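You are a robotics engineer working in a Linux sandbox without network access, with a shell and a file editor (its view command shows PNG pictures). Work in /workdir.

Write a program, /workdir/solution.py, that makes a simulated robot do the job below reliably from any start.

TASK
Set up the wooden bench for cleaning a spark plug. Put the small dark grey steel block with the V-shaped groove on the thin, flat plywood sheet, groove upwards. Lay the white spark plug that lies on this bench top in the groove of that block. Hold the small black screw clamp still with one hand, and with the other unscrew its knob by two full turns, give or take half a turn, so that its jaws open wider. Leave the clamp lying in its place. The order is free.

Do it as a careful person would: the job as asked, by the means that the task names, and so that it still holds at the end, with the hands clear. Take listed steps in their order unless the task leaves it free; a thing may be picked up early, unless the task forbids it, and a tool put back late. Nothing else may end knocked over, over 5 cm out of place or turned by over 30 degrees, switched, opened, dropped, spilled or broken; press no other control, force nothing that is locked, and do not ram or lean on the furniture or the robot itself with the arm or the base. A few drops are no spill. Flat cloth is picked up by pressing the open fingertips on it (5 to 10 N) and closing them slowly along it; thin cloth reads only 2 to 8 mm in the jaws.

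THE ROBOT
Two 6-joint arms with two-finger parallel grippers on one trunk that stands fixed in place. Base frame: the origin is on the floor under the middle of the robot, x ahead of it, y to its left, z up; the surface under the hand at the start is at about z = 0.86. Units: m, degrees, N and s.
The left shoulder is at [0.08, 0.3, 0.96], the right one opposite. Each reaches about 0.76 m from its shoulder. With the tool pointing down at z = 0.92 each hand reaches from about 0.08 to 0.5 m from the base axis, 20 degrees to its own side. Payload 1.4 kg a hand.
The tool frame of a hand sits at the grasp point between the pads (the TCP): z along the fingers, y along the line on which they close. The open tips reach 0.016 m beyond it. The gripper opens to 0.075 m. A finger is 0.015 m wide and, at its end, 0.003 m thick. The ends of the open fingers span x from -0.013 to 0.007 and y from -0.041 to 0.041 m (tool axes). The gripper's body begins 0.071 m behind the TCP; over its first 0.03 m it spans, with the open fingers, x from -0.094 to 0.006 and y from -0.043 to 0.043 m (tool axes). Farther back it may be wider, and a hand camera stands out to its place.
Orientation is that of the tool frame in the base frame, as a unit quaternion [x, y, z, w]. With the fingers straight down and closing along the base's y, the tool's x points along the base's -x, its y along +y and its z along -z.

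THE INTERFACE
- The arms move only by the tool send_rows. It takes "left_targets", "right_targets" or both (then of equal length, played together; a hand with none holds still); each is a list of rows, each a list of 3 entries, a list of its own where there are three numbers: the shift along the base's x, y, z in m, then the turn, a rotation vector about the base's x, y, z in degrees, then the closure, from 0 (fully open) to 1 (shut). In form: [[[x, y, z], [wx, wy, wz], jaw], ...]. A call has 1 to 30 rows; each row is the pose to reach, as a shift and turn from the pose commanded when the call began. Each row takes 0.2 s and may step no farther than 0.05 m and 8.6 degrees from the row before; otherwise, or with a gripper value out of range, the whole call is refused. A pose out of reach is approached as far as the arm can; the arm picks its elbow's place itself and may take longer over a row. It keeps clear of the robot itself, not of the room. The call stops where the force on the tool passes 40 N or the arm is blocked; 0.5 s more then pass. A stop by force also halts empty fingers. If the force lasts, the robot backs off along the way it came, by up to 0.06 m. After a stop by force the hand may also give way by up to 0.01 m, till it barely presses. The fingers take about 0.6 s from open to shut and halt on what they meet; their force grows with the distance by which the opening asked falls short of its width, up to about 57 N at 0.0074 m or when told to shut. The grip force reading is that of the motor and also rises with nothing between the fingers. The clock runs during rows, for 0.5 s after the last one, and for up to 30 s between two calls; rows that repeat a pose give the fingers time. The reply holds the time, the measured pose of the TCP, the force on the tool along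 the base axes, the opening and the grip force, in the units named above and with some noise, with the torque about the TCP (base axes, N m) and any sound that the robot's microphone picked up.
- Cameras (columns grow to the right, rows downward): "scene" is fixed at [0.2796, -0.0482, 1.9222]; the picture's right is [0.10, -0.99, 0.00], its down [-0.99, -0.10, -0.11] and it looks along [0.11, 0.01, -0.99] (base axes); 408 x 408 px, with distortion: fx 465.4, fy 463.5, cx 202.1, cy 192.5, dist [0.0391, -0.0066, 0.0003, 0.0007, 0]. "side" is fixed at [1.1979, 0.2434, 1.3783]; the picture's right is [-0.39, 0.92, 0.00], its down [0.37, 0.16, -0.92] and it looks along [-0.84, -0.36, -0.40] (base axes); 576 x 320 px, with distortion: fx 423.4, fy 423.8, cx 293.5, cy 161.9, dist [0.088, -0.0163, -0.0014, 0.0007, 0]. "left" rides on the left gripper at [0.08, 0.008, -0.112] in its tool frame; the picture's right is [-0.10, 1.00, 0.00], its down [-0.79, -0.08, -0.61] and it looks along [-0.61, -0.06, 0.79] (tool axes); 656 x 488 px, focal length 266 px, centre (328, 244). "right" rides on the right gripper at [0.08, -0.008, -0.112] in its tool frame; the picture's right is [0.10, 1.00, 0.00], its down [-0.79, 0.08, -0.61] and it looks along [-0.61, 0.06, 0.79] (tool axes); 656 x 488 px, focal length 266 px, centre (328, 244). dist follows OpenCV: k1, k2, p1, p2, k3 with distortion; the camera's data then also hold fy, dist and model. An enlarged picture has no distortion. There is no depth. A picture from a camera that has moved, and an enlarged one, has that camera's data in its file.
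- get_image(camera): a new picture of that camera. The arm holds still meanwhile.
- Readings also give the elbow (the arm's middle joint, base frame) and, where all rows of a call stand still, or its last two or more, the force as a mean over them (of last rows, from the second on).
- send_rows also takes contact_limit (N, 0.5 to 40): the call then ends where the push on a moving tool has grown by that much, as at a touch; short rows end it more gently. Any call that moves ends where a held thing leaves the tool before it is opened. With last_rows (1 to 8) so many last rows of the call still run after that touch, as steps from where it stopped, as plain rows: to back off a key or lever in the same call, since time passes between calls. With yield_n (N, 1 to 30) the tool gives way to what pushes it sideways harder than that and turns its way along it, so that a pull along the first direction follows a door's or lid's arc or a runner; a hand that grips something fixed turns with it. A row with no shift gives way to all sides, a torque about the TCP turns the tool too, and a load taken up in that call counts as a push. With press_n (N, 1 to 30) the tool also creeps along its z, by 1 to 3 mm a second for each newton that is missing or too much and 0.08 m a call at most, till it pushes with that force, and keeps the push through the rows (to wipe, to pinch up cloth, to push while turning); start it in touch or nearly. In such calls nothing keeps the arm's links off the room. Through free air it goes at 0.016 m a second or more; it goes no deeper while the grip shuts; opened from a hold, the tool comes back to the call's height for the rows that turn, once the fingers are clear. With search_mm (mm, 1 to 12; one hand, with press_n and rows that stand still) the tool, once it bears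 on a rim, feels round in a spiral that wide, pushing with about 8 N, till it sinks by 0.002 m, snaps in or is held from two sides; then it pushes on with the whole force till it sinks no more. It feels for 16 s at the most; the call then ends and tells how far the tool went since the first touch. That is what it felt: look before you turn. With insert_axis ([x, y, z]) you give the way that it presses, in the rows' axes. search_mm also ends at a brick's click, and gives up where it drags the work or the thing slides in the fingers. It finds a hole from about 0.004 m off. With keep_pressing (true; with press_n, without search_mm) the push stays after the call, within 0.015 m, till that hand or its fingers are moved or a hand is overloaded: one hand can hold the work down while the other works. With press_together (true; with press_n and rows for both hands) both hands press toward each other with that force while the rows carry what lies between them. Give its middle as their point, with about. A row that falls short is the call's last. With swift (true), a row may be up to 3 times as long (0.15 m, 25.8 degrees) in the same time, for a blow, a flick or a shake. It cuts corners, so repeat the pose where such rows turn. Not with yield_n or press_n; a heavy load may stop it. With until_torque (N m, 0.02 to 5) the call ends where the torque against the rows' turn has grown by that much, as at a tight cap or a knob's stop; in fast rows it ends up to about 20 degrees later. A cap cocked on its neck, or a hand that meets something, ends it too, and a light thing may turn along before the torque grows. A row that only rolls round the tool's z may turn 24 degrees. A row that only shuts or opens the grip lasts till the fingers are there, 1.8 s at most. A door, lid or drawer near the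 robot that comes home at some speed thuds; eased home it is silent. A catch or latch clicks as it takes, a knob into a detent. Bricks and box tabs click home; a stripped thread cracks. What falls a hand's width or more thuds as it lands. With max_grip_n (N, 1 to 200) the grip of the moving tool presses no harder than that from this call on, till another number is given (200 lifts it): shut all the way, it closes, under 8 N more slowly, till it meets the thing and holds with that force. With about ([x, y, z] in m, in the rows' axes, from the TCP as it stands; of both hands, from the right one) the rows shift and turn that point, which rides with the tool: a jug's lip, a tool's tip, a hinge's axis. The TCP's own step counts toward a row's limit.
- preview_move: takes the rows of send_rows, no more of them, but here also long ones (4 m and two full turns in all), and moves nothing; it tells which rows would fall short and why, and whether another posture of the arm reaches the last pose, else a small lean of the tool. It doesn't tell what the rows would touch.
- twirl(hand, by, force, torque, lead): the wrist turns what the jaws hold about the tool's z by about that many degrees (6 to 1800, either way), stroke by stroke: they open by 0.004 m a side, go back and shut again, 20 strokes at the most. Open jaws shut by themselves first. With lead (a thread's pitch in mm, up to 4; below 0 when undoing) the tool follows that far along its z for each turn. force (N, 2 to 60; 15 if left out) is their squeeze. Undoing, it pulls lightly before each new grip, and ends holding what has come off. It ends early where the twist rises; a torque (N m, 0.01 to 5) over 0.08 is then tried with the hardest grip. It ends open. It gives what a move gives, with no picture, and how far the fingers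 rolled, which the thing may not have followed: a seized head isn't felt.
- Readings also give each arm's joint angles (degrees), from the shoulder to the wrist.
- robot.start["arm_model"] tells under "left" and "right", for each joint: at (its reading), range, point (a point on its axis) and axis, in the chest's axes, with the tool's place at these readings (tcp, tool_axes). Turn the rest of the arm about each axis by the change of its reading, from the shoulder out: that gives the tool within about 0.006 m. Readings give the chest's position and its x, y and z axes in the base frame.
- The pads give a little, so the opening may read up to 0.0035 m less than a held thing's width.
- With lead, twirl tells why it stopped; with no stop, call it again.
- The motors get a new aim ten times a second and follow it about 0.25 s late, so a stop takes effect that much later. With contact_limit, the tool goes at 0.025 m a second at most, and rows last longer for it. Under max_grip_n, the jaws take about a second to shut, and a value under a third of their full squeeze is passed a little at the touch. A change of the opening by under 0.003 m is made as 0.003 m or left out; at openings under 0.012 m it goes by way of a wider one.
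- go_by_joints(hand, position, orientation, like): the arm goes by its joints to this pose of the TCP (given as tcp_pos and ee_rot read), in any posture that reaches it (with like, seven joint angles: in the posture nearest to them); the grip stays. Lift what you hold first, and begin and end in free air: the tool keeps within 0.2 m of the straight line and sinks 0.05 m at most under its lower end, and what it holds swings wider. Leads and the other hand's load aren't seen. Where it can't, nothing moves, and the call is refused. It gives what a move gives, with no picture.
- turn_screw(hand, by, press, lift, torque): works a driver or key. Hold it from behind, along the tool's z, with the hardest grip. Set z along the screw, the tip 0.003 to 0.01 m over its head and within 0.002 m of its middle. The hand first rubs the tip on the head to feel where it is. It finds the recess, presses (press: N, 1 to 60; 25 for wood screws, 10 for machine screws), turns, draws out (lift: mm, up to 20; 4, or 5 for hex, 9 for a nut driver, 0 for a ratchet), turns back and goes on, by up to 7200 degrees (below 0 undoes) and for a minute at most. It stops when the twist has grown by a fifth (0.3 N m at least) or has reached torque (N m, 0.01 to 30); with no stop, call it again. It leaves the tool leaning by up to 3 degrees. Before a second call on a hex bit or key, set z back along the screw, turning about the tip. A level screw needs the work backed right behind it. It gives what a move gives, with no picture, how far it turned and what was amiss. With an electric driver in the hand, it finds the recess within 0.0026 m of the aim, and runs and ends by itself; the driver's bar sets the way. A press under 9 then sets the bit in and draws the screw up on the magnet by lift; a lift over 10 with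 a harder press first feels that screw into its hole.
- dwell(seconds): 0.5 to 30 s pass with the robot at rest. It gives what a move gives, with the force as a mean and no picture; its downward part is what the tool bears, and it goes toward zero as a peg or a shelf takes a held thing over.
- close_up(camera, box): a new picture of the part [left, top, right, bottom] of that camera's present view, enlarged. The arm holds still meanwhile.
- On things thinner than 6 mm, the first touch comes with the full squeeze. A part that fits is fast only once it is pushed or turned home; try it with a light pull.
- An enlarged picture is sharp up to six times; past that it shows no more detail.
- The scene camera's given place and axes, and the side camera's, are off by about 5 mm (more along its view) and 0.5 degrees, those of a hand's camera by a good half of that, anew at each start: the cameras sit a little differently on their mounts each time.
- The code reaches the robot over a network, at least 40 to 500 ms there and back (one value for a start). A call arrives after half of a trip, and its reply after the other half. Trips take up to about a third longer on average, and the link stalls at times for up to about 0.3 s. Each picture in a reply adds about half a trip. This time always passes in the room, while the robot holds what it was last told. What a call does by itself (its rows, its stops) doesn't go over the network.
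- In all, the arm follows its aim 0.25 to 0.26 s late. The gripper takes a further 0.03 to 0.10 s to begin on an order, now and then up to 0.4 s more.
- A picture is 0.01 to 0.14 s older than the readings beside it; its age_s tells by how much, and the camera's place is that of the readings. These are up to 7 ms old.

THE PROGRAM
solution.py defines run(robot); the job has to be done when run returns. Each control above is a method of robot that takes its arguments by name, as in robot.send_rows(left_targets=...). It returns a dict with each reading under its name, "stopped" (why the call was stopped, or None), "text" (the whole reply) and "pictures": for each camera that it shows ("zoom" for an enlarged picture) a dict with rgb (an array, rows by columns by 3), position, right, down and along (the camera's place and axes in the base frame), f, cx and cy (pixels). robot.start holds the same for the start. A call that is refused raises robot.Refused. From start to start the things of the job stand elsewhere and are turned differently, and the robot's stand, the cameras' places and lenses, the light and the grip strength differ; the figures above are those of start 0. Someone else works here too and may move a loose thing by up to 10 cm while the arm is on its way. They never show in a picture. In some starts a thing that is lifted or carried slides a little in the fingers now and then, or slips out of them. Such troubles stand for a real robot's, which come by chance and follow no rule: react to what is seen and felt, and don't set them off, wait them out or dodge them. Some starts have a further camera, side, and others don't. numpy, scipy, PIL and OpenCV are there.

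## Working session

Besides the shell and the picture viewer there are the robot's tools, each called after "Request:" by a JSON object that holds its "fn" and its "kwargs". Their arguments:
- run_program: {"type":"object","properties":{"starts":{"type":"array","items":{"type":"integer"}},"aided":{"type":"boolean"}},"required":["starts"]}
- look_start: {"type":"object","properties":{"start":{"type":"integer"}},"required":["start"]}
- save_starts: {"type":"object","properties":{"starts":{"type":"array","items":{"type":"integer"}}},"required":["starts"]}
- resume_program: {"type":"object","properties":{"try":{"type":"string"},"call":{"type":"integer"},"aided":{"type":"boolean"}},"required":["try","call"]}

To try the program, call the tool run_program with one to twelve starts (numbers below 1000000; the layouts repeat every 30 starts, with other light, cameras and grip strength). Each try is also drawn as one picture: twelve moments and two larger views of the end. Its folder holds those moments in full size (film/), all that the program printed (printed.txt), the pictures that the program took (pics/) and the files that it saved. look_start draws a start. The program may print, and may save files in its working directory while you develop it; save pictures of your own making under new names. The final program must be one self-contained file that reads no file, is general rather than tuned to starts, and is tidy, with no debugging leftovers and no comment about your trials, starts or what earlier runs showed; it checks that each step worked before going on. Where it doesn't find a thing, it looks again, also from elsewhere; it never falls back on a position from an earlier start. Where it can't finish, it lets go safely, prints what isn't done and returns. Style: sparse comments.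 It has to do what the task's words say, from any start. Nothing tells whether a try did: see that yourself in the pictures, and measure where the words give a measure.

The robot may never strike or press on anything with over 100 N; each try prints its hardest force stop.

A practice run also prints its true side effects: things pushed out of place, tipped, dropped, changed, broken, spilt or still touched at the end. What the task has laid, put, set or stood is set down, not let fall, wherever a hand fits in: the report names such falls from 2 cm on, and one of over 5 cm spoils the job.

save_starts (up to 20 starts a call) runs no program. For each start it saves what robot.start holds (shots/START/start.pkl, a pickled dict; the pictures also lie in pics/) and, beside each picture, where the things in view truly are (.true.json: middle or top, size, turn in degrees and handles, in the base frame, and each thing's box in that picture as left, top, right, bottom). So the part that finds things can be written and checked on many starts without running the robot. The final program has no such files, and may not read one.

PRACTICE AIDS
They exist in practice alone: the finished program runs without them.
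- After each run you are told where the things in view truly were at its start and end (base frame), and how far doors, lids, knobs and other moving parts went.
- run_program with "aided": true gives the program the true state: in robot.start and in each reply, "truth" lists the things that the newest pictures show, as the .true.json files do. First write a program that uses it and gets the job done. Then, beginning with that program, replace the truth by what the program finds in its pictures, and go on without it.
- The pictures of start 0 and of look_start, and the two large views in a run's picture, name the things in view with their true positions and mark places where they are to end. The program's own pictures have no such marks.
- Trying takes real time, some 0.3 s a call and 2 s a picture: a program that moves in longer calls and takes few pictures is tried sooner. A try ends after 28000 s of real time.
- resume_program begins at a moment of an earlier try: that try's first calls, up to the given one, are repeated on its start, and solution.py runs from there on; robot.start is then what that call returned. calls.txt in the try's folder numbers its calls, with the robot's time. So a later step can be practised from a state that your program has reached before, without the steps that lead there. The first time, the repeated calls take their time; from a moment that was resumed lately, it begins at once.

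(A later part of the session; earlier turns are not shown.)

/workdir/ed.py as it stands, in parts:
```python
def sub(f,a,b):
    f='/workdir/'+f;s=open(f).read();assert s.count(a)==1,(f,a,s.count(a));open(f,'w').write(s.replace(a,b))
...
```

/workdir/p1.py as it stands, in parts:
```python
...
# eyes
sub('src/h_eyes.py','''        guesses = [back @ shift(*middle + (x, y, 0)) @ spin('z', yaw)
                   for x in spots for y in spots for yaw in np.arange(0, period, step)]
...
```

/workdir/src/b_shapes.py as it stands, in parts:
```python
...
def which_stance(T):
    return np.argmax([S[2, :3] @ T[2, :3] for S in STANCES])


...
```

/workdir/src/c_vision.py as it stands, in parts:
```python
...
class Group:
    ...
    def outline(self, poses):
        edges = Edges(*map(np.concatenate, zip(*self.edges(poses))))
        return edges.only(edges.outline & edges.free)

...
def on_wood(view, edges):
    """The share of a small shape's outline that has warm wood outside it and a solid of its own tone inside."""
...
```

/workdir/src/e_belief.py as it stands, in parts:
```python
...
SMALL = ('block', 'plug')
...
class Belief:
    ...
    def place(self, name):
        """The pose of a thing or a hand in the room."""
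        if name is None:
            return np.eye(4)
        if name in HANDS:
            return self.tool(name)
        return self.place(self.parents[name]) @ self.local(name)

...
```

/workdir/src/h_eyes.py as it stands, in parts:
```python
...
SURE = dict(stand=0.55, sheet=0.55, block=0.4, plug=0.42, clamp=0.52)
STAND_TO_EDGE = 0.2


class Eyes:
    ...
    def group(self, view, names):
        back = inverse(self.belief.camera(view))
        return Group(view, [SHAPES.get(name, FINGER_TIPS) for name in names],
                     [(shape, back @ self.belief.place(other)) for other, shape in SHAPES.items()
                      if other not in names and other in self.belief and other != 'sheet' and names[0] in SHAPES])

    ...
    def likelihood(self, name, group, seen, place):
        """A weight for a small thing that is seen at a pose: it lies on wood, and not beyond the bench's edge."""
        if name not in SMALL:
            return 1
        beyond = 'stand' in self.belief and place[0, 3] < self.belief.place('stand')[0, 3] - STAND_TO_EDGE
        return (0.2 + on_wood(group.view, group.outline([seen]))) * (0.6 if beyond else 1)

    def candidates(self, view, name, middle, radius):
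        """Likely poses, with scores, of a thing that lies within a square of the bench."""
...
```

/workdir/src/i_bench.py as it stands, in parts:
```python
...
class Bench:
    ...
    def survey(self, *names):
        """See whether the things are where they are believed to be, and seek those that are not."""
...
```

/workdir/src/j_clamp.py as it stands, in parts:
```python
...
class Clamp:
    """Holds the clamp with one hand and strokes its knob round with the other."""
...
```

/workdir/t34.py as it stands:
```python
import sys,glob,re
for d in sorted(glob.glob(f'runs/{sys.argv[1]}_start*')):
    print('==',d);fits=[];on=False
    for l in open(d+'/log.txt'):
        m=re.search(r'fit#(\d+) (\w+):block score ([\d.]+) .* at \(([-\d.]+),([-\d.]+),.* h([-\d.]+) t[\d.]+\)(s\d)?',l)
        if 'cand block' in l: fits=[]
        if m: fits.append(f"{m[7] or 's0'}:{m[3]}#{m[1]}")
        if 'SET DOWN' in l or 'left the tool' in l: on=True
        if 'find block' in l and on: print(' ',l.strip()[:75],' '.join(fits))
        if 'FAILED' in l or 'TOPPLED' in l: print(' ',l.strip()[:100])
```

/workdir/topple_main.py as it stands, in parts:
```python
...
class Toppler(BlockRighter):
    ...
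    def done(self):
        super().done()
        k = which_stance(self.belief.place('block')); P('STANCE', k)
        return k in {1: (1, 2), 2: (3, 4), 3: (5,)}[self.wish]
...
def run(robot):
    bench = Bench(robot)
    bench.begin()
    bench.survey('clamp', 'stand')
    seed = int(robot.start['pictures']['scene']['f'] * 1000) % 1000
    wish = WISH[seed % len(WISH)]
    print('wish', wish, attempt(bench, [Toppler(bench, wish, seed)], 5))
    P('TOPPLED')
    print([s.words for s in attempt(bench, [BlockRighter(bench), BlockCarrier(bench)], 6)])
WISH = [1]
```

```bash
cd /workdir && cat ed.py && python - <<'E'
from ed import sub
sub('src/h_eyes.py','''        """A weight for a small thing that is seen at a pose: it lies on wood, and not beyond the bench's edge."""
        if name not in SMALL:
            return 1
        beyond = 'stand' in self.belief and place[0, 3] < self.belief.place('stand')[0, 3] - STAND_TO_EDGE
        return (0.2 + on_wood(group.view, group.outline([seen]))) * (0.6 if beyond else 1)
''','''        """A weight for a small thing that is seen at a pose: it lies on wood, and not beyond the bench's edge."""
        if name not in SMALL:
            return 1
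        beyond = 'stand' in self.belief and place[0, 3] < self.belief.place('stand')[0, 3] - STAND_TO_EDGE
        odds = STANCE_ODDS[which_stance(place)] if name == 'block' else 1
        return (0.2 + on_wood(group.view, group.outline([seen]))) * (0.6 if beyond else 1) * odds
''')
sub('src/h_eyes.py','STAND_TO_EDGE = 0.2\n','STAND_TO_EDGE = 0.2\nSTANCE_ODDS = (1, 1, 1, 0.9, 0.9, 0.87)\n')
sub('topple_main.py',"    bench.survey('clamp', 'stand')\n","    Clamp(bench).done()\n")
sub('topple_main.py',"WISH = [1]","WISH = [2, 3, 1]")
E
cat dev_tail.py | head -120; ./build.sh topple_main.py
```

```text
def sub(f,a,b):
    f='/workdir/'+f;s=open(f).read();assert s.count(a)==1,(f,a,s.count(a));open(f,'w').write(s.replace(a,b))
def between(f,a,b,new):
    f='/workdir/'+f;s=open(f).read();i=s.index(a);j=s.index(b,i) if b else len(s);open(f,'w').write(s[:i]+new+s[j:])


# ======== development hooks
import json, time, traceback, os
np.set_printoptions(suppress=True, linewidth=220, precision=2)
LOG = open(os.environ.get('DEVLOG', 'log.txt'), 'w')
STATE = dict(n=0, t=0, pics=0, truth={})
def P(*a): print(f"[{STATE['n']} t{STATE['t']:.0f}]", *a, file=LOG, flush=True)
def fmt(T): return f"({T[0,3]*1000:.1f},{T[1,3]*1000:.1f},{T[2,3]*1000:.1f} h{heading(T):.1f} t{tilt(T):.1f})" + (f's{which_stance(T)}' if which_stance(T) else '')
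class Recorder:
    def __init__(self, robot):
        self.robot, self.start, self.Refused = robot, robot.start, robot.Refused
        self.file = open('replies.txt', 'w') if 'DEVLOG' not in os.environ else None
        self.keep('start', {}, robot.start)
    def keep(self, name, kw, r):
        for t in r.get('truth') or []: STATE['truth'][t['name']] = t
        if self.file:
            r = dict(r); r['pictures'] = {k: dict(v, rgb=None) for k, v in r.get('pictures', {}).items()}
            print(json.dumps((name, kw, r), default=lambda a: a.tolist()), file=self.file, flush=True)
    def __getattr__(self, name):
        def call(**kw):
            r = getattr(self.robot, name)(**kw)
            STATE['n'] += 1; STATE['t'] = r.get('t', STATE['t']); STATE['last'] = r
            self.keep(name, kw, r)
            if r.get('stopped'): P('STOPPED', r['stopped'])
            return r
        return call
def draw(group, poses, col):
    im = group.view.rgb.copy(); im[group.view.covered > 0] = im[group.view.covered > 0] * .8 + [0, 0, 50]
    for e in group.edges(poses):
        e = e.only(e.free & group.view.shows(e.pixels))
        for (u, v), oo in zip(e.pixels, e.outline):
            cv2.circle(im, (int(u * 8), int(v * 8)), 7, col if oo else (0, 160, 255), -1, cv2.LINE_AA, 3)
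    return im
def wrap(cls, name):
    def deco(f):
        old = getattr(cls, name)
        setattr(cls, name, lambda *a, **k: f(old, *a, **k))
    return deco
OUT = os.environ.get('DEVOUT', '.')
@wrap(Eyes, 'best_fit')
def _(old, self, view, names):
    t0 = time.process_time(); score, found = old(self, view, names)
    STATE['pics'] += 1; g = self.group(view, names)
    priors = self.belief.expect(view, names)[0]
    poses = found[1] if found else priors
    d = difference(poses[0], priors[0]); sc, sh = g.agreement(poses)
    P(f"fit#{STATE['pics']} {view.camera}:{'+'.join(names)} score {score:.2f} {sc} {sh} step {(d[:3]*1000).round(1)} {np.degrees(d[3:]).round(1)} at {fmt(self.belief.camera(view) @ poses[0])} {time.process_time()-t0:.1f}s")
    im = draw(g, poses, (0, 255, 0) if score > LEAST[names[0]] else (255, 0, 0))
    cv2.putText(im, f"{STATE['pics']} {view.camera}:{names[0]} {score:.2f}", (4, 22), 0, .7, (255, 255, 0), 2)
    cv2.imwrite(f"{OUT}/fit{STATE['pics']:03d}.jpg", im[..., ::-1])
    return score, found
@wrap(Eyes, 'find')
def _(old, self, name, camera, squares):
    t0 = time.process_time(); ok = old(self, name, camera, squares)
    P('find', name, camera, ok, fmt(self.belief.place(name)) if ok else '', f'{time.process_time()-t0:.1f}s')
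    return ok
@wrap(Eyes, 'candidates')
def _(old, self, view, name, middle, radius):
    c = old(self, view, name, middle, radius); out = []
    for s, T in c:
        if all(distance(T, U)[0] > .015 or which_stance(T) != which_stance(U) for _, U in out): out.append((s, T))
    P('  cand', name, ' '.join(f'{s:.2f}{fmt(T)}' for s, T in out[:2 + len(self.belief.stances(name))]))
    return c
@wrap(Arm, 'settle')
def _(old, self, target, *a, **k):
    n = STATE['n']; before = difference(target, self.tool); m = old(self, target, *a, **k); d = difference(target, self.tool)
    P(f"settle {self.hand} {STATE['n']-n} calls, before {before[:3]*1000} left {d[:3]*1000} {np.degrees(d[3:])} sag {np.degrees(self.sag)}")
    return m
@wrap(Arm, 'jaws')
def _(old, self, width, *a, **k):
    old(self, width, *a, **k); r = STATE['last']
    P(f"jaws {self.hand} {width*1000:.0f} {a} -> {self.width*1000:.1f} grip {r[self.hand+'_gripper_force']} F {r[self.hand+'_wrist_force']} tool {fmt(self.tool)}")
@wrap(Planner, 'plan')
def _(old, self, *a):
    m, fin = old(self, *a); G = self.grasps.poses[m.grasp]
    P('PLAN', self.name, m.hand, f'cost {m.cost:.1f} w{self.grasps.widths[m.grasp]}', 'pick', fmt(self.belief.place(self.name) @ G), 'drop', fmt(m.goal @ G), 'goal', fmt(m.goal), 'final', fin, 'askew', m.askew)
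    return m, fin
@wrap(Clamp, 'measure')
def _(old, self, *a):
    guess = self.travel; left = old(self, *a); P(f'MEASURE counted {guess*1000:.2f} seen {self.travel*1000:.2f}' + ('' if left else 'X')); return left
@wrap(Carrier, 'set_down')
def _(old, self, arm, place, base):
    d = difference(self.belief.local(self.name), self.meant); P('SET DOWN', self.name, fmt(self.belief.place(base) @ place), 'in hand', d[:3]*1000, np.degrees(d[3:]), 'width', arm.width)
    old(self, arm, place, base)
@wrap(Failed, '__init__')
def _(old, self, *a):
    P('FAILED', *a); old(self, *a)
_run = run
def run(robot):
    try: _run(Recorder(robot))
    except Exception:
        P(traceback.format_exc()); print(traceback.format_exc().splitlines()[-1])
    P('cpu', time.process_time())
```

Request:
{"fn": "run_program", "kwargs": {"starts": [33,86,78,93,60,83]}}

```text
start 33: the program ran to its end; ended at 555 s after 303 calls; force stops 0; side effects: none; picture: runs/027_start33/film.png
truly, at the start (base frame, m): vee block middle [0.472, 0.171, 0.873], turned -95.0 degrees; plywood backing board middle [0.575, -0.18, 0.863], turned -92.0 degrees; spark plug middle [0.448, 0.32, 0.869], turned 168.0 degrees; small screw clamp middle [0.599, 0.145, 0.944], turned 180.0 degrees; small screw clamp knob middle [0.528, 0.172, 0.944], turned to 0.0 degrees (shut -2880.0, open 3360.0); small screw clamp screw middle [0.585, 0.172, 0.944], slid to -0.0 (shut -0.024, open 0.028); salt block middle [0.6, 0.159, 0.897], turned -90.0 degrees; drivers drawer middle [0.585, -0.36, 0.728], slid to 0.0 (shut 0.0, open 0.35); bits drawer middle [0.585, 0.15, 0.728], slid to 0.0 (shut 0.0, open 0.35); middle batten screw middle [0.715, 0.27, 0.904], slid to 0.0 (shut 0.0, open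 0.02); left batten screw middle [0.715, 0.34, 0.904], slid to 0.0 (shut 0.0, open 0.02); right batten screw middle [0.715, 0.2, 0.884], slid to 0.02 (shut 0.0, open 0.02); spliced cable piece middle [0.75, -0.28, 0.864], turned -87.0 degrees; steel parts dish middle [0.715, 0.52, 0.876], turned -90.0 degrees; spliced cable piece middle [0.79, -0.28, 0.864], turned -87.0 degrees; pack H release button middle [0.732, -0.087, 0.881], slid to -0.0 (shut 0.0, open 0.003)
truly, at the end (base frame, m): vee block middle [0.491, 0.039, 0.871], turned 1.0 degrees; plywood backing board middle [0.575, -0.18, 0.863], turned -92.0 degrees; spark plug middle [0.448, 0.32, 0.869], turned 168.0 degrees; small screw clamp middle [0.599, 0.145, 0.944], turned 180.0 degrees; small screw clamp knob middle [0.528, 0.172, 0.944], turned to 0.0 degrees (shut -2880.0, open 3360.0)
truly, parts that move: small screw clamp knob turns from -2880 (shut) to 3360 (open) degrees: 0 at the start, 0 to 0 on the way, 0 at the end; small screw clamp screw slides from -24 (shut) to 28 (open) mm: -0 at the start, -0 to -0 on the way, -0 at the end; drivers drawer slides from 0 (shut) to 350 (open) mm: 0 at the start, 0 to 0 on the way, 0 at the end; bits drawer slides from 0 (shut) to 350 (open) mm: 0 at the start, 0 to 0 on the way, 0 at the end; middle batten screw slides from 0 (shut) to 20 (open) mm: 0 at the start, 0 to 0 on the way, 0 at the end; left batten screw slides from 0 (shut) to 20 (open) mm: 0 at the start, 0 to 0 on the way, 0 at the end; right batten screw slides from 0 (shut) to 20 (open) mm: 20 at the start, 20 to 20 on the way, 20 at the end; pack H release button slides from 0 (shut) to 3 (open) mm: -0 at the start, -0 to -0 on the way, -0 at the end
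Trouble: the block is not where it was.
wish 1 []
Trouble: the block is not where it was.
Trouble: the block is not where it was.
Trouble: the block is not where it was.
Trouble: the block is not where it was.
Trouble: the block is not where it was.
Trouble: the block is not where it was.
['the block is not seen with its groove upwards', 'the block does not stand on the sheet']

start 86: the program ran to its end; ended at 227 s after 115 calls; force stops 0; side effects: none; picture: runs/027_start86/film.png
truly, at the start (base frame, m): vee block middle [0.419, 0.052, 0.873], turned -50.0 degrees; plywood backing board middle [0.451, -0.16, 0.863], turned -75.0 degrees; spark plug middle [0.514, 0.208, 0.869], turned -101.0 degrees; small screw clamp middle [0.549, 0.095, 0.944], turned 180.0 degrees; small screw clamp knob middle [0.478, 0.122, 0.944], turned to 0.0 degrees (shut -2880.0, open 3360.0); small screw clamp screw middle [0.535, 0.122, 0.944], slid to -0.0 (shut -0.024, open 0.028); drivers drawer middle [0.535, -0.41, 0.728], slid to 0.0 (shut 0.0, open 0.35); salt block middle [0.55, 0.109, 0.897], turned -90.0 degrees; left batten screw middle [0.665, 0.29, 0.904], slid to 0.0 (shut 0.0, open 0.02); middle batten screw middle [0.665, 0.22, 0.904], slid to 0.0 (shut 0.0, open 0.02); bits drawer middle [0.535, 0.1, 0.728], slid to 0.0 (shut 0.0, open 0.35); spliced cable piece middle [0.7, -0.33, 0.864], turned -87.0 degrees; right batten screw middle [0.665, 0.15, 0.884], slid to 0.02 (shut 0.0, open 0.02); steel parts dish middle [0.665, 0.47, 0.876], turned -90.0 degrees; pack H release button middle [0.682, -0.137, 0.881], slid to -0.0 (shut 0.0, open 0.003); spliced cable piece middle [0.74, -0.33, 0.864], turned -87.0 degrees
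truly, at the end (base frame, m): vee block middle [0.422, -0.082, 0.879], turned -60.0 degrees; plywood backing board middle [0.451, -0.16, 0.863], turned -75.0 degrees; spark plug middle [0.514, 0.208, 0.869], turned -101.0 degrees; small screw clamp middle [0.549, 0.095, 0.944], turned 180.0 degrees; small screw clamp knob middle [0.478, 0.122, 0.944], turned to 0.0 degrees (shut -2880.0, open 3360.0)
truly, parts that move: small screw clamp knob turns from -2880 (shut) to 3360 (open) degrees: 0 at the start, 0 to 0 on the way, 0 at the end; small screw clamp screw slides from -24 (shut) to 28 (open) mm: -0 at the start, -0 to -0 on the way, -0 at the end; drivers drawer slides from 0 (shut) to 350 (open) mm: 0 at the start, 0 to 0 on the way, 0 at the end; left batten screw slides from 0 (shut) to 20 (open) mm: 0 at the start, 0 to 0 on the way, 0 at the end; middle batten screw slides from 0 (shut) to 20 (open) mm: 0 at the start, 0 to 0 on the way, 0 at the end; bits drawer slides from 0 (shut) to 350 (open) mm: 0 at the start, 0 to 0 on the way, 0 at the end; right batten screw slides from 0 (shut) to 20 (open) mm: 20 at the start, 20 to 20 on the way, 20 at the end; pack H release button slides from 0 (shut) to 3 (open) mm: -0 at the start, -0 to -0 on the way, -0 at the end
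wish 2 []
[]

start 78: the program ran to its end; ended at 282 s after 137 calls; force stops 0; side effects: none; picture: runs/027_start78/film.png
truly, at the start (base frame, m): vee block middle [0.435, 0.074, 0.873], turned -108.0 degrees; plywood backing board middle [0.525, -0.252, 0.863], turned 106.0 degrees; spark plug middle [0.47, 0.202, 0.869], turned 162.0 degrees; small screw clamp middle [0.599, 0.045, 0.944], turned 180.0 degrees; small screw clamp knob middle [0.528, 0.072, 0.944], turned to 0.0 degrees (shut -2880.0, open 3360.0); drivers drawer middle [0.585, -0.46, 0.728], slid to 0.0 (shut 0.0, open 0.35); small screw clamp screw middle [0.585, 0.072, 0.944], slid to -0.0 (shut -0.024, open 0.028); salt block middle [0.6, 0.059, 0.897], turned -90.0 degrees; left batten screw middle [0.715, 0.24, 0.904], slid to 0.0 (shut 0.0, open 0.02); steel parts dish middle [0.715, 0.42, 0.876], turned -90.0 degrees; middle batten screw middle [0.715, 0.17, 0.904], slid to 0.0 (shut 0.0, open 0.02); bits drawer middle [0.585, 0.05, 0.728], slid to 0.0 (shut 0.0, open 0.35); trimmer spares drawer middle [0.585, 0.56, 0.728], slid to 0.0 (shut 0.0, open 0.35); spliced cable piece middle [0.75, -0.38, 0.864], turned -87.0 degrees; right batten screw middle [0.715, 0.1, 0.884], slid to 0.02 (shut 0.0, open 0.02); drill battery pack middle [0.78, -0.195, 0.885], turned -10.0 degrees
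truly, at the end (base frame, m): vee block middle [0.445, -0.176, 0.879], turned -164.0 degrees; plywood backing board middle [0.525, -0.252, 0.863], turned 106.0 degrees; spark plug middle [0.47, 0.202, 0.869], turned 162.0 degrees; small screw clamp middle [0.599, 0.045, 0.944], turned 180.0 degrees; small screw clamp knob middle [0.528, 0.072, 0.944], turned to 0.0 degrees (shut -2880.0, open 3360.0)
truly, parts that move: small screw clamp knob turns from -2880 (shut) to 3360 (open) degrees: 0 at the start, 0 to 0 on the way, 0 at the end; drivers drawer slides from 0 (shut) to 350 (open) mm: 0 at the start, 0 to 0 on the way, 0 at the end; small screw clamp screw slides from -24 (shut) to 28 (open) mm: -0 at the start, -0 to -0 on the way, -0 at the end; left batten screw slides from 0 (shut) to 20 (open) mm: 0 at the start, 0 to 0 on the way, 0 at the end; middle batten screw slides from 0 (shut) to 20 (open) mm: 0 at the start, 0 to 0 on the way, 0 at the end; bits drawer slides from 0 (shut) to 350 (open) mm: 0 at the start, 0 to 0 on the way, 0 at the end; trimmer spares drawer slides from 0 (shut) to 350 (open) mm: 0 at the start, 0 to 0 on the way, 0 at the end; right batten screw slides from 0 (shut) to 20 (open) mm: 20 at the start, 20 to 20 on the way, 20 at the end
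wish 1 []
[]

start 93: the program ran to its end; ended at 800 s after 413 calls; force stops 0; side effects: none; picture: runs/027_start93/film.png
truly, at the start (base frame, m): vee block middle [0.472, 0.171, 0.873], turned -95.0 degrees; plywood backing board middle [0.575, -0.18, 0.863], turned -92.0 degrees; spark plug middle [0.448, 0.32, 0.869], turned 168.0 degrees; small screw clamp middle [0.599, 0.145, 0.944], turned 180.0 degrees; small screw clamp knob middle [0.528, 0.172, 0.944], turned to 0.0 degrees (shut -2880.0, open 3360.0); small screw clamp screw middle [0.585, 0.172, 0.944], slid to -0.0 (shut -0.024, open 0.028); salt block middle [0.6, 0.159, 0.897], turned -90.0 degrees; drivers drawer middle [0.585, -0.36, 0.728], slid to 0.0 (shut 0.0, open 0.35); bits drawer middle [0.585, 0.15, 0.728], slid to 0.0 (shut 0.0, open 0.35); middle batten screw middle [0.715, 0.27, 0.904], slid to 0.0 (shut 0.0, open 0.02); left batten screw middle [0.715, 0.34, 0.904], slid to 0.0 (shut 0.0, open 0.02); right batten screw middle [0.715, 0.2, 0.884], slid to 0.02 (shut 0.0, open 0.02); spliced cable piece middle [0.75, -0.28, 0.864], turned -87.0 degrees; steel parts dish middle [0.715, 0.52, 0.876], turned -90.0 degrees; spliced cable piece middle [0.79, -0.28, 0.864], turned -87.0 degrees; pack J release button middle [0.762, -0.452, 0.881], slid to -0.0 (shut 0.0, open 0.003)
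truly, at the end (base frame, m): vee block middle [0.521, -0.079, 0.879], turned 79.0 degrees; plywood backing board middle [0.575, -0.18, 0.863], turned -92.0 degrees; spark plug middle [0.448, 0.32, 0.869], turned 168.0 degrees; small screw clamp middle [0.599, 0.145, 0.944], turned -180.0 degrees; small screw clamp knob middle [0.528, 0.172, 0.944], turned to 0.6 degrees (shut -2880.0, open 3360.0)
truly, parts that move: small screw clamp knob turns from -2880 (shut) to 3360 (open) degrees: 0 at the start, 0 to 0.6 on the way, 0.6 at the end; small screw clamp screw slides from -24 (shut) to 28 (open) mm: -0 at the start, -0 to -0 on the way, 0 at the end; drivers drawer slides from 0 (shut) to 350 (open) mm: 0 at the start, 0 to 0 on the way, 0 at the end; bits drawer slides from 0 (shut) to 350 (open) mm: 0 at the start, 0 to 0 on the way, 0 at the end; middle batten screw slides from 0 (shut) to 20 (open) mm: 0 at the start, 0 to 0 on the way, 0 at the end; left batten screw slides from 0 (shut) to 20 (open) mm: 0 at the start, 0 to 0 on the way, 0 at the end; right batten screw slides from 0 (shut) to 20 (open) mm: 20 at the start, 20 to 20 on the way, 20 at the end; pack J release button slides from 0 (shut) to 3 (open) mm: -0 at the start, -0 to -0 on the way, -0 at the end
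Trouble: the left arm was stopped: stopped in row 9 (left hand): the held thing left the tool; the commanded pose is now the measured one.
wish 3 []
Trouble: the left arm was stopped: stopped in row 11 (left hand): the held thing left the tool; the commanded pose is now the measured one.
[]

start 60: the program ran to its end; ended at 298 s after 157 calls; force stops 0; side effects: none; picture: runs/027_start60/film.png
truly, at the start (base frame, m): vee block middle [0.495, -0.011, 0.873], turned 97.0 degrees; plywood backing board middle [0.484, -0.235, 0.863], turned -144.0 degrees; spark plug middle [0.424, 0.152, 0.869], turned -128.0 degrees; small screw clamp middle [0.549, 0.045, 0.944], turned 180.0 degrees; small screw clamp knob middle [0.478, 0.072, 0.944], turned to 0.0 degrees (shut -2880.0, open 3360.0); drivers drawer middle [0.535, -0.46, 0.728], slid to 0.0 (shut 0.0, open 0.35); small screw clamp screw middle [0.535, 0.072, 0.944], slid to -0.0 (shut -0.024, open 0.028); left batten screw middle [0.665, 0.24, 0.904], slid to 0.0 (shut 0.0, open 0.02); salt block middle [0.55, 0.059, 0.897], turned -90.0 degrees; steel parts dish middle [0.665, 0.42, 0.876], turned -90.0 degrees; middle batten screw middle [0.665, 0.17, 0.904], slid to 0.0 (shut 0.0, open 0.02); pack H release button middle [0.682, -0.187, 0.881], slid to -0.0 (shut 0.0, open 0.003); spliced cable piece middle [0.7, -0.38, 0.864], turned -87.0 degrees; bits drawer middle [0.535, 0.05, 0.728], slid to 0.0 (shut 0.0, open 0.35); trimmer spares drawer middle [0.535, 0.56, 0.728], slid to 0.0 (shut 0.0, open 0.35); right batten screw middle [0.665, 0.1, 0.884], slid to 0.02 (shut 0.0, open 0.02)
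truly, at the end (base frame, m): vee block middle [0.423, -0.198, 0.879], turned 30.0 degrees; plywood backing board middle [0.484, -0.235, 0.863], turned -144.0 degrees; spark plug middle [0.424, 0.152, 0.869], turned -128.0 degrees; small screw clamp middle [0.549, 0.045, 0.944], turned 180.0 degrees; small screw clamp knob middle [0.478, 0.072, 0.944], turned to 0.0 degrees (shut -2880.0, open 3360.0); drivers drawer middle [0.535, -0.46, 0.728], slid to 0.0 (shut 0.0, open 0.35); trimmer spares drawer middle [0.535, 0.56, 0.728], slid to 0.0 (shut 0.0, open 0.35)
truly, parts that move: small screw clamp knob turns from -2880 (shut) to 3360 (open) degrees: 0 at the start, 0 to 0 on the way, 0 at the end; drivers drawer slides from 0 (shut) to 350 (open) mm: 0 at the start, 0 to 0 on the way, 0 at the end; small screw clamp screw slides from -24 (shut) to 28 (open) mm: -0 at the start, -0 to -0 on the way, -0 at the end; left batten screw slides from 0 (shut) to 20 (open) mm: 0 at the start, 0 to 0 on the way, 0 at the end; middle batten screw slides from 0 (shut) to 20 (open) mm: 0 at the start, 0 to 0 on the way, 0 at the end; pack H release button slides from 0 (shut) to 3 (open) mm: -0 at the start, -0 to -0 on the way, -0 at the end; bits drawer slides from 0 (shut) to 350 (open) mm: 0 at the start, 0 to 0 on the way, 0 at the end; trimmer spares drawer slides from 0 (shut) to 350 (open) mm: 0 at the start, 0 to 0 on the way, 0 at the end
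Trouble: the block is not where it was.
wish 2 []
[]

start 83: the program ran to its end; ended at 287 s after 135 calls; force stops 0; side effects: none; picture: runs/027_start83/film.png
truly, at the start (base frame, m): vee block middle [0.543, -0.086, 0.873], turned 123.0 degrees; plywood backing board middle [0.537, -0.301, 0.863], turned -53.0 degrees; spark plug middle [0.44, 0.084, 0.869], turned -119.0 degrees; small screw clamp middle [0.599, 0.045, 0.944], turned 180.0 degrees; small screw clamp knob middle [0.528, 0.072, 0.944], turned to 0.0 degrees (shut -2880.0, open 3360.0); drivers drawer middle [0.585, -0.46, 0.728], slid to 0.0 (shut 0.0, open 0.35); small screw clamp screw middle [0.585, 0.072, 0.944], slid to -0.0 (shut -0.024, open 0.028); salt block middle [0.6, 0.059, 0.897], turned -90.0 degrees; steel parts dish middle [0.715, 0.42, 0.876], turned -90.0 degrees; middle batten screw middle [0.715, 0.17, 0.904], slid to 0.0 (shut 0.0, open 0.02); pack H release button middle [0.732, -0.187, 0.881], slid to -0.0 (shut 0.0, open 0.003); bits drawer middle [0.585, 0.05, 0.728], slid to 0.0 (shut 0.0, open 0.35); trimmer spares drawer middle [0.585, 0.56, 0.728], slid to 0.0 (shut 0.0, open 0.35); spliced cable piece middle [0.75, -0.38, 0.864], turned -87.0 degrees; right batten screw middle [0.715, 0.1, 0.884], slid to 0.02 (shut 0.0, open 0.02); heat gun trigger middle [0.75, -0.19, 0.992], slid to -0.0 (shut 0.0, open 0.007)
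truly, at the end (base frame, m): vee block middle [0.541, -0.268, 0.879], turned 97.0 degrees; plywood backing board middle [0.537, -0.301, 0.863], turned -53.0 degrees; spark plug middle [0.44, 0.084, 0.869], turned -119.0 degrees; small screw clamp middle [0.599, 0.045, 0.944], turned -180.0 degrees; small screw clamp knob middle [0.528, 0.072, 0.944], turned to 0.0 degrees (shut -2880.0, open 3360.0)
truly, parts that move: small screw clamp knob turns from -2880 (shut) to 3360 (open) degrees: 0 at the start, 0 to 0 on the way, 0 at the end; drivers drawer slides from 0 (shut) to 350 (open) mm: 0 at the start, 0 to 0 on the way, 0 at the end; small screw clamp screw slides from -24 (shut) to 28 (open) mm: -0 at the start, -0 to -0 on the way, -0 at the end; middle batten screw slides from 0 (shut) to 20 (open) mm: 0 at the start, 0 to 0 on the way, 0 at the end; pack H release button slides from 0 (shut) to 3 (open) mm: -0 at the start, -0 to -0 on the way, -0 at the end; bits drawer slides from 0 (shut) to 350 (open) mm: 0 at the start, 0 to 0 on the way, 0 at the end; trimmer spares drawer slides from 0 (shut) to 350 (open) mm: 0 at the start, 0 to 0 on the way, 0 at the end; right batten screw slides from 0 (shut) to 20 (open) mm: 20 at the start, 20 to 20 on the way, 20 at the end
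wish 1 []
[]
```

```bash
cd /workdir; python t34.py 027 | cut -c1-220
```

```text
== runs/027_start33
  [58 t91] find block scene True (455.1,121.3,860.0 h149.8 t0.1) 2.4s s0:0.58#20 s1:0.32#21 s5:0.41#22 s2:0.35#23
  [67 t100] find block left True (455.5,120.4,860.0 h150.1 t0.0) 2.7s s0:0.64#24 s2:0.29#25 s5:0.48#26 s0:0.62#27 s1:0.29#28 s4:0.39#29 s2:0.30#30
  [73 t123] FAILED the block is not where it was
  [85 t146] find block scene False  1.6s s2:0.11#37 s5:0.13#38 s5:0.42#39
  [95 t146] find block side True (404.2,103.8,860.0 h124.1 t0.0) 3.5s s4:0.29#40 s3:0.34#41 s3:0.28#42 s0:0.50#43 s4:0.26#44 s3:0.28#45 s3:0.28#46 s4:0.29#47 s3:0.32#48
  [106 t157] find block left False  3.2s s4:0.16#49 s0:0.12#50 s3:0.12#51 s1:0.34#52 s3:0.17#53 s3:0.17#54 s4:0.07#55 s0:0.19#56 s3:0.07#57
  [118 t172] find block left False  3.4s s1:0.17#58 s0:0.12#59 s3:0.16#60 s3:0.15#61 s0:0.10#62 s0:0.25#63 s4:0.18#64 s5:0.11#65 s0:0.28#66
  [131 t189] find block right True (403.4,140.8,871.0 h91.1 t90.0)s2 4.1s s0:0.25#67 s1:0.37#68 s3:0.08#69 s4:0.22#70 s5:0.31#71 s4:0.43#72 s2:0.49#73 s4:0.38#74 s0:0.32#75
  [144 t207] find block left False  3.1s s0:0.38#76 s4:0.12#77 s4:0.10#78 s3:0.11#79 s3:0.15#80 s0:0.39#81 s3:0.12#82 s4:0.10#83 s1:0.19#84
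  [157 t216] find block scene False  11.3s s5:0.20#85 s1:0.07#86 s0:0.11#87 s0:0.30#88 s2:0.09#89 s3:0.07#90 s2:0.31#91 s3:0.45#92 s4:0.07#93
  [169 t216] find block side True (480.5,214.2,860.0 h141.3 t0.1) 12.4s s0:0.43#94 s0:0.66#95 s1:0.49#96 s5:0.44#97 s2:0.54#98 s3:0.29#99 s4:0.29#100 s4:0.34#101 s4:0.34#102
  [174 t246] find block left True (482.3,210.9,860.0 h143.3 t0.1) 1.4s s0:0.56#103 s5:0.49#104 s1:0.37#105
  [209 t310] find block scene False  3.5s s0:0.27#113 s1:0.39#114 s2:0.39#115 s2:0.28#116 s5:0.30#117 s0:0.35#118 s0:0.29#119 s1:0.27#120 s0:0.23#121
  [219 t310] find block side True (544.4,6.2,860.0 h48.0 t0.0) 2.3s s1:0.11#122 s2:0.19#123 s1:0.22#124 s1:0.08#125 s0:0.46#126 s2:0.44#127 s1:0.38#128 s2:0.21#129 s1:0.00#130
  [226 t325] find block left False  2.0s s0:0.30#131 s0:0.25#132 s1:0.26#133 s5:0.22#134 s3:0.16#135
  [231 t340] find block left True (503.4,36.2,871.0 h91.6 t90.0)s2 1.2s s2:0.60#136 s0:0.32#137
  [235 t354] find block left True (504.8,35.7,871.0 h91.4 t90.0)s2 0.6s s2:0.60#138
  [237 t361] TOPPLED
  [245 t382] FAILED the block is not where it was
  [255 t412] FAILED the block is not where it was
  [265 t441] FAILED the block is not where it was
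  [275 t472] FAILED the block is not where it was
  [285 t502] FAILED the block is not where it was
  [295 t532] FAILED the block is not where it was
== runs/027_start60
  [30 t66] FAILED the block is not where it was
  [80 t164] find block scene False  3.9s s3:0.54#25 s4:0.39#26 s3:0.35#27 s3:0.35#28 s4:0.34#29 s0:0.33#30 s4:0.32#31 s3:0.33#32 s0:0.29#33
  [90 t164] find block side False  3.5s s0:0.28#34 s0:0.00#35 s0:0.00#36 s1:0.00#37 s1:0.00#38 s0:0.00#39 s1:0.00#40 s1:0.00#41 s2:0.00#42
  [101 t184] find block left True (423.3,240.4,885.0 h66.8 t89.7)s3 3.7s s3:0.66#43 s4:0.45#44 s3:0.48#45 s3:0.52#46 s0:0.32#47 s3:0.32#48 s4:0.57#49 s3:0.39#50 s2:0.34#51
  [113 t200] find block left True (423.8,238.1,885.0 h54.1 t89.8)s3 2.8s s4:0.57#52 s3:0.55#53 s3:0.42#54 s3:0.60#55 s3:0.35#56 s4:0.34#57 s3:0.45#58 s4:0.37#59 s4:0.39#60
  [115 t211] TOPPLED
  [149 t278] find block scene True (423.2,-192.9,866.0 h119.6 t0.0) 2.2s s0:0.53#70 s5:0.44#71 s2:0.32#72 s1:0.35#73
  [155 t288] find block right True (420.8,-198.8,866.0 h120.4 t0.0) 1.6s s0:0.64#74 s5:0.59#75 s1:0.48#76 s2:0.57#77
== runs/027_start78
  [61 t112] find block scene True (433.4,118.0,871.0 h59.1 t89.9)s2 3.7s s1:0.52#17 s2:0.58#18 s2:0.33#19 s0:0.41#20 s5:0.44#21 s0:0.33#22 s4:0.23#23 s4:0.25#24 s3:0.30#25
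  [67 t125] find block left True (433.2,117.7,871.0 h58.3 t90.0)s2 1.6s s0:0.45#26 s2:0.62#27 s1:0.58#28 s5:0.41#29
  [69 t133] TOPPLED
  [104 t195] find block scene True (425.1,-46.4,860.0 h119.4 t0.1) 2.3s s1:0.43#40 s0:0.54#41 s2:0.41#42 s5:0.51#43 s3:0.35#44 s1:0.35#45
  [109 t206] find block right True (427.9,-42.7,860.0 h118.2 t0.0) 1.5s s0:0.60#46 s5:0.59#47 s1:0.52#48
== runs/027_start83
  [58 t121] find block scene True (446.6,261.2,871.0 h0.6 t90.0)s1 2.1s s1:0.44#17 s2:0.48#18 s0:0.41#19 s5:0.43#20
  [62 t130] find block left True (444.4,236.3,871.0 h-0.1 t89.9)s2 1.0s s2:0.64#21 s2:0.51#22
  [64 t137] TOPPLED
  [99 t207] find block scene True (440.0,-119.2,860.0 h32.4 t0.1) 2.3s s0:0.52#34 s5:0.43#35 s1:0.33#36 s2:0.41#37
  [107 t218] find block right True (440.9,-117.5,860.0 h31.7 t0.1) 2.3s s0:0.54#38 s2:0.30#39 s1:0.30#40 s5:0.45#41 s0:0.54#42 s1:0.30#43
== runs/027_start86
  [61 t116] find block scene True (427.0,-227.2,891.0 h76.3 t89.9)s4 2.9s s4:0.53#19 s3:0.42#20 s3:0.28#21 s3:0.32#22 s4:0.37#23 s4:0.28#24 s3:0.30#25
  [72 t129] find block right True (431.5,-233.9,890.9 h133.1 t89.9)s4 3.4s s4:0.63#26 s4:0.47#27 s3:0.49#28 s3:0.42#29 s3:0.31#30 s4:0.35#31 s4:0.34#32 s3:0.36#33 s0:0.31#34
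  [74 t142] TOPPLED
  [105 t204] find block scene True (424.3,-80.4,866.0 h30.0 t0.0) 2.1s s0:0.63#45 s5:0.57#46 s2:0.43#47 s1:0.44#48
  [113 t215] find block right True (424.7,-80.8,866.0 h30.3 t0.1) 2.2s s0:0.64#49 s1:0.35#50 s2:0.31#51 s0:0.64#52 s5:0.48#53 s3:0.32#54
== runs/027_start93
  [66 t99] find block scene True (452.8,164.4,860.0 h149.6 t0.1) 4.1s s0:0.65#23 s1:0.40#24 s5:0.52#25 s2:0.58#26 s3:0.50#27 s1:0.06#28 s0:0.10#29 s4:0.39#30 s0:0.43#31
  [72 t112] find block left True (451.2,161.0,860.0 h150.1 t0.1) 1.8s s0:0.54#32 s5:0.44#33 s1:0.30#34 s0:0.54#35
  [103 t176] find block scene True (451.4,120.1,871.0 h30.8 t89.8)s2 2.0s s2:0.62#43 s0:0.39#44 s1:0.49#45 s5:0.36#46
  [106 t185] find block left True (451.7,116.7,871.0 h31.5 t90.0)s2 0.6s s2:0.67#47
  [140 t242] find block scene True (453.5,254.0,871.0 h150.6 t90.0)s2 3.2s s2:0.55#55 s1:0.61#56 s1:0.58#57 s4:0.16#58 s5:0.40#59 s0:0.31#60 s3:0.36#61 s4:0.29#62 s5:0.17#63
  [146 t253] find block left True (439.7,231.8,870.9 h151.5 t89.9)s1 1.7s s1:0.55#64 s2:0.46#65 s5:0.37#66 s0:0.28#67
  [158 t289] FAILED the left arm was stopped: stopped in row 9 (left hand): the held thing left the to
  [169 t301] find block scene True (438.2,201.1,871.0 h164.3 t89.8)s1 2.4s s1:0.64#73 s2:0.54#74 s5:0.53#75 s0:0.42#76 s2:0.55#77
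  [177 t311] find block left True (438.3,200.2,871.0 h165.3 t89.9)s1 2.1s s1:0.60#78 s2:0.53#79 s0:0.31#80 s5:0.35#81 s4:0.32#82 s3:0.26#83
  [207 t375] find block scene True (435.8,126.6,886.0 h30.4 t179.7)s5 2.1s s0:0.57#91 s5:0.65#92 s2:0.45#93 s1:0.59#94
  [213 t385] find block left True (437.9,125.2,885.9 h30.5 t179.6)s5 1.7s s0:0.55#95 s5:0.65#96 s1:0.42#97 s2:0.47#98
  [215 t394] TOPPLED
  [246 t456] find block scene True (422.5,28.9,871.0 h119.2 t90.0)s1 1.3s s1:0.66#109
  [252 t464] find block left True (422.1,31.4,871.2 h119.1 t90.3)s1 2.1s s1:0.58#110 s2:0.53#111 s0:0.36#112 s5:0.36#113
  [267 t509] FAILED the left arm was stopped: stopped in row 11 (left hand): the held thing left the t
  [274 t519] find block scene True (426.7,67.3,871.0 h138.4 t90.1)s1 1.6s s1:0.65#119 s2:0.46#120
  [278 t528] find block left True (423.9,68.0,871.0 h138.0 t90.0)s1 1.1s s1:0.65#121 s2:0.55#122
  [311 t583] find block scene True (421.2,189.1,871.0 h151.1 t90.0)s1 3.9s s1:0.54#130 s2:0.51#131 s2:0.51#132 s1:0.54#133 s5:0.34#134 s4:0.27#135 s0:0.50#136 s1:0.23#137 s3:0.46#138
  [315 t596] find block left True (417.2,190.8,871.0 h151.7 t90.0)s1 1.0s s1:0.65#139 s2:0.56#140
  [348 t667] find block scene True (419.5,-198.8,860.0 h30.5 t0.2) 1.6s s0:0.59#148 s5:0.49#149 s2:0.31#150
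  [354 t676] find block right True (439.4,-191.6,860.0 h30.9 t0.1) 2.1s s0:0.60#151 s2:0.36#152 s5:0.51#153 s1:0.35#154
```

```bash
cd /workdir && grep -n "" runs/027_start33/log.txt | sed -n '/TOPPLED/,$p' | grep -v cand | cut -c1-200 | head -50; echo; grep -v cand runs/027_start33/log.txt | awk -F'[][ ]' '$2>=60 && $2<=86' | cut -c1-200
```

```text
215:[237 t361] TOPPLED
216:[238 t361] fit#140 scene:sheet score 0.76 [0.76] [1.] step [-0.   0.1  0.5] [-0.   0.1 -0.1] at (570.4,-180.6,859.7 h88.1 t0.1) 0.5s
217:[239 t361] fit#141 scene:block score 0.39 [0.39] [1.] step [ 1.7 -3.1  3.5] [-0.  -1.1 -0.8] at (501.5,39.6,871.4 h92.7 t90.0)s2 0.2s
218:[241 t368] fit#142 left:block score 0.60 [0.6] [1.] step [ 0.  -0.1 -0.6] [-0.  -0.3 -0.1] at (504.0,35.8,871.2 h91.1 t90.0)s2 0.2s
219:[243 t375] fit#143 scene:plug score 0.62 [0.62] [1.] step [ 0. -0.  0.] [-0.1  0.  -0. ] at (452.3,318.8,869.0 h167.1 t0.1) 0.3s
220:[243 t375] PLAN block right cost 4.3 w0.05 pick (485.8,35.8,880.1 h-178.8 t150.0)s5 drop (447.7,42.6,885.9 h-30.0 t150.0)s5 goal (446.6,43.3,865.5 h-120.0 t30.0) final True askew 0
221:[245 t382] fit#144 right:block score 0.12 [0.18] [1.] step [ 1.7 28.1 30.9] [-0.8 -1.4  0.1] at (520.6,71.7,885.4 h89.9 t90.8)s2 0.3s
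222:[245 t382] FAILED the block is not where it was
223:[248 t391] fit#145 scene:sheet score 0.76 [0.76] [1.] step [-0.1  0.1  0.6] [-0.   0.1 -0.1] at (569.7,-180.8,859.6 h88.1 t0.1) 0.6s
224:[249 t391] fit#146 scene:block score 0.39 [0.39] [1.] step [ 1.3 -3.   2.8] [-0.  -1.3 -0.9] at (501.3,39.3,871.7 h92.7 t90.0)s2 0.2s
225:[251 t398] fit#147 left:block score 0.61 [0.61] [1.] step [-4.1  1.4 -0.2] [-0.2  0.   0.1] at (500.8,33.4,872.1 h91.1 t90.2)s2 0.3s
226:[253 t405] fit#148 scene:plug score 0.62 [0.62] [1.] step [-0.1 -0.2  0.1] [-0.1  0.1 -0. ] at (451.9,318.8,869.0 h167.0 t0.1) 0.3s
227:[253 t405] PLAN block right cost 4.3 w0.05 pick (482.9,34.2,880.1 h-178.8 t150.0)s5 drop (447.3,42.6,885.9 h-30.0 t150.0)s5 goal (446.2,43.3,865.5 h-120.0 t30.0) final True askew 0
228:[255 t412] fit#149 right:block score 0.16 [0.22] [1.] step [28.5 29.2 38.3] [-2.5  0.3  2. ] at (533.6,78.8,882.0 h90.9 t91.7)s2 0.3s
229:[255 t412] FAILED the block is not where it was
230:[258 t421] fit#150 scene:sheet score 0.76 [0.76] [1.] step [-0.1  0.1  0.6] [-0.   0.1 -0.1] at (569.1,-180.9,859.6 h88.0 t0.1) 0.4s
231:[259 t421] fit#151 scene:block score 0.39 [0.39] [1.] step [ 3.8 -2.3  1.6] [-0.  -1.  -0.7] at (500.8,39.2,871.8 h92.4 t90.0)s2 0.2s
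232:[261 t428] fit#152 left:block score 0.64 [0.64] [1.] step [ 2.2  0.6 -0.5] [-0.6 -1.  -0.4] at (502.1,36.5,871.8 h90.4 t90.0)s2 0.3s
233:[263 t434] fit#153 scene:plug score 0.62 [0.62] [1.] step [-0.1 -0.1  0.1] [-0.1  0.  -0. ] at (451.4,318.7,869.1 h167.0 t0.1) 0.4s
234:[263 t434] PLAN block right cost 4.3 w0.05 pick (483.1,38.6,880.1 h-179.6 t150.0)s5 drop (446.8,42.6,885.9 h-30.0 t150.0)s5 goal (445.7,43.3,865.5 h-120.0 t30.0) final True askew 0
235:[265 t441] fit#154 right:block score 0.19 [0.23] [1.] step [12.7 32.4 34.7] [-2.3 -0.5  0.5] at (525.1,78.4,887.3 h89.8 t91.6)s2 0.2s
236:[265 t441] FAILED the block is not where it was
237:[268 t450] fit#155 scene:sheet score 0.76 [0.76] [1.] step [-0.1  0.2  0.5] [-0.   0.1 -0.1] at (568.3,-181.2,859.6 h88.0 t0.1) 0.5s
238:[269 t450] fit#156 scene:block score 0.40 [0.4] [1.] step [-0.2 -1.5  1.1] [-0.  -1.9 -1.4] at (499.7,39.4,871.5 h92.6 t90.0)s2 0.3s
239:[271 t458] fit#157 left:block score 0.61 [0.61] [1.] step [ 1.6 -0.1  1.6] [0.4 1.1 0.1] at (503.1,39.8,870.4 h91.3 t89.8)s2 0.3s
240:[273 t464] fit#158 scene:plug score 0.62 [0.62] [1.] step [-0.1 -0.1 -0. ] [-0.1  0.1  0. ] at (451.0,318.5,869.1 h166.9 t0.1) 0.3s
241:[273 t464] PLAN block right cost 4.3 w0.05 pick (485.2,37.2,880.1 h-178.7 t150.0)s5 drop (446.3,42.6,885.9 h-30.0 t150.0)s5 goal (445.2,43.3,865.5 h-120.0 t30.0) final True askew 0
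242:[275 t472] fit#159 right:block score 0.16 [0.2] [1.] step [ 3.1 30.7 44.2] [-3.4  0.6 -0.6] at (524.8,85.9,882.4 h92.4 t91.9)s2 0.3s
243:[275 t472] FAILED the block is not where it was
244:[278 t481] fit#160 scene:sheet score 0.76 [0.76] [1.] step [-0.1  0.1  0.5] [-0.  0. -0.] at (567.7,-181.4,859.6 h88.0 t0.1) 0.6s
245:[279 t481] fit#161 scene:block score 0.39 [0.39] [1.] step [-0.9 -3.2  3. ] [-0.  -0.9 -0.6] at (499.3,39.1,871.7 h92.4 t90.0)s2 0.3s
246:[281 t488] fit#162 left:block score 0.61 [0.61] [1.] step [-4.1  1.   0.5] [-0.1 -0.1  0.3] at (500.6,34.6,871.5 h91.1 t90.3)s2 0.4s
247:[283 t495] fit#163 scene:plug score 0.62 [0.62] [1.] step [-0.1 -0.1 -0.1] [-0.1  0.  -0. ] at (450.7,318.4,869.2 h166.9 t0.1) 0.3s
248:[283 t495] PLAN block right cost 4.3 w0.05 pick (482.3,35.1,880.1 h-178.8 t150.0)s5 drop (446.0,42.6,885.9 h-30.0 t150.0)s5 goal (444.9,43.3,865.5 h-120.0 t30.0) final True askew 0
249:[285 t502] fit#164 right:block score 0.20 [0.23] [1.] step [27.3 30.8 30.5] [-3.7  0.9  3.1] at (526.9,76.6,886.7 h91.1 t92.3)s2 0.3s
250:[285 t502] FAILED the block is not where it was
251:[288 t511] fit#165 scene:sheet score 0.76 [0.76] [1.] step [-0.1  0.1  0.5] [ 0.   0.1 -0. ] at (567.1,-181.5,859.7 h87.9 t0.1) 0.5s
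252:[289 t511] fit#166 scene:block score 0.40 [0.4] [1.] step [ 2.2 -2.4  1.8] [-0.  -0.7 -0.4] at (499.2,38.9,871.8 h92.0 t90.0)s2 0.3s
253:[291 t518] fit#167 left:block score 0.64 [0.64] [1.] step [ 2.5  0.  -0.3] [-0.5 -1.  -0.4] at (501.7,37.7,871.3 h90.5 t89.9)s2 0.4s
254:[293 t524] fit#168 scene:plug score 0.61 [0.61] [1.] step [-0.1 -0.1 -0.3] [-0.1  0.1 -0. ] at (450.5,318.1,869.2 h166.8 t0.1) 0.4s
255:[293 t524] PLAN block right cost 4.3 w0.05 pick (482.9,39.6,880.1 h-179.7 t150.0)s5 drop (445.8,42.6,885.9 h-30.0 t150.0)s5 goal (444.7,43.3,865.5 h-120.0 t30.0) final True askew 0
256:[295 t532] fit#169 right:block score 0.21 [0.23] [1.] step [12.2 32.3 32.8] [-2.9  0.5  0.2] at (523.6,78.0,888.2 h90.8 t91.9)s2 0.3s
257:[295 t532] FAILED the block is not where it was
258:[298 t541] fit#170 scene:sheet score 0.76 [0.76] [1.] step [-0.   0.1  0.5] [ 0.  0. -0.] at (566.7,-181.7,859.6 h87.9 t0.0) 0.6s
259:[299 t541] fit#171 scene:block score 0.40 [0.4] [1.] step [-2.1 -1.7  1.6] [-0.1 -1.8 -1.3] at (498.1,39.1,871.4 h92.4 t90.0)s2 0.3s
260:[301 t548] fit#172 left:block score 0.64 [0.64] [1.] step [ 1.4  1.  -0.9] [-0.1 -0.4 -0.4] at (501.1,41.1,872.4 h90.1 t89.9)s2 0.3s
261:[303 t555] fit#173 scene:plug score 0.62 [0.62] [1.] step [-0.1 -0.1 -0.1] [-0.1  0.  -0. ] at (450.2,318.0,869.2 h166.9 t0.1) 0.3s
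262:[303 t555] cpu 105.507156849

[61 t100] fit#24 left:block score 0.64 [0.64] [1.] step [0.1 0.5 2. ] [ 0.2  0.1 -0. ] at (455.4,120.4,859.8 h150.1 t0.2) 0.3s
[62 t100] fit#25 left:block score 0.29 [0.29] [1.] step [-1.9 -1.  -2.5] [ 0.1  2.  -0.9] at (458.4,132.2,870.9 h152.2 t89.9)s2 0.3s
[63 t100] fit#26 left:block score 0.48 [0.48] [1.] step [0.1 0.6 1.9] [ 0.1  0.2 -0.1] at (455.4,120.5,885.9 h150.2 t179.9)s5 0.3s
[64 t100] fit#27 left:block score 0.62 [0.62] [1.] step [  0.7  -6.3 -13.1] [0.4 0.1 0. ] at (456.3,120.1,859.1 h150.1 t0.4) 0.3s
[65 t100] fit#28 left:block score 0.29 [0.29] [1.] step [-1.7 -3.  -7.5] [ 0.   0.2 -0. ] at (440.8,112.5,870.9 h150.2 t89.9)s1 0.3s
[66 t100] fit#29 left:block score 0.39 [0.39] [1.] step [ 0.5 -2.2 -3.4] [ 0.  -0.1  0.1] at (430.2,134.7,884.2 h-81.3 t90.1)s4 0.2s
[67 t100] fit#30 left:block score 0.30 [0.3] [1.] step [-1.7 -1.3 -2.9] [-0.1 -0.4  0.5] at (471.6,125.2,870.8 h149.4 t90.3)s2 0.3s
[67 t100] find block left True (455.5,120.4,860.0 h150.1 t0.0) 2.7s
[69 t109] fit#31 scene:plug score 0.62 [0.62] [1.] step [-0.   0.1 -0.2] [-0.1  0.2  0.1] at (452.9,318.7,869.0 h167.4 t0.1) 0.2s
[69 t109] STANCE 0
[69 t109] PLAN block left cost 4.2 w0.05 pick (454.0,118.0,883.1 h60.0 t165.0)s5 drop (449.1,166.4,883.5 h120.0 t135.0)s5 goal (458.4,150.3,869.5 h-150.0 t60.0)s1 final True askew 0
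[71 t116] fit#32 left:block score 0.63 [0.63] [1.] step [-0.4 -0.1 -0.1] [0.2 0.  0. ] at (455.0,120.1,859.9 h150.1 t0.2) 0.2s
[71 t116] PLAN block left cost 4.2 w0.05 pick (453.9,117.8,883.1 h60.0 t165.0)s5 drop (449.2,166.4,883.5 h120.0 t135.0)s5 goal (458.5,150.3,869.5 h-150.0 t60.0)s1 final True askew 0
[73 t123] fit#33 left:block score 0.05 [0.05] [1.] step [ 3.7 -2.5 -1.2] [0.4 0.2 0.1] at (459.9,120.3,860.0 h150.1 t0.4) 0.2s
[73 t123] FAILED the block is not where it was
[77 t134] fit#34 scene:sheet score 0.76 [0.76] [1.] step [-0.1  0.1  0.6] [-0.1  0.2 -0.2] at (572.0,-180.7,859.6 h88.2 t0.2) 0.5s
[78 t134] fit#35 scene:block score 0.05 [0.12] [1.] step [25.6 -0.7 -0.4] [  0.1 -10.6  -8.1] at (468.2,142.0,860.9 h163.4 t0.1) 0.3s
[80 t140] fit#36 left:block score 0.06 [0.06] [1.] step [ 1.5 -2.2 -1.9] [ 0.1 -1.9  0.9] at (452.7,121.9,858.8 h148.0 t0.2) 0.3s
[83 t146] fit#37 scene:block score 0.11 [0.13] [0.33] step [-0.9  1.  -1.1] [-0.   0.8  0.6] at (507.4,148.8,870.8 h44.0 t90.0)s2 0.2s
[84 t146] fit#38 scene:block score 0.13 [0.14] [0.38] step [-0.1 -0.5  0.8] [-0.  -0.8 -0.6] at (496.6,161.4,885.9 h61.1 t180.0)s5 0.2s
[85 t146] fit#39 scene:block score 0.42 [0.42] [0.63] step [ 2.1 -0.2  0.3] [ 0.  -1.9 -1.6] at (525.2,133.0,886.0 h137.5 t179.9)s5 0.2s
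[85 t146] find block scene False  1.6s
```

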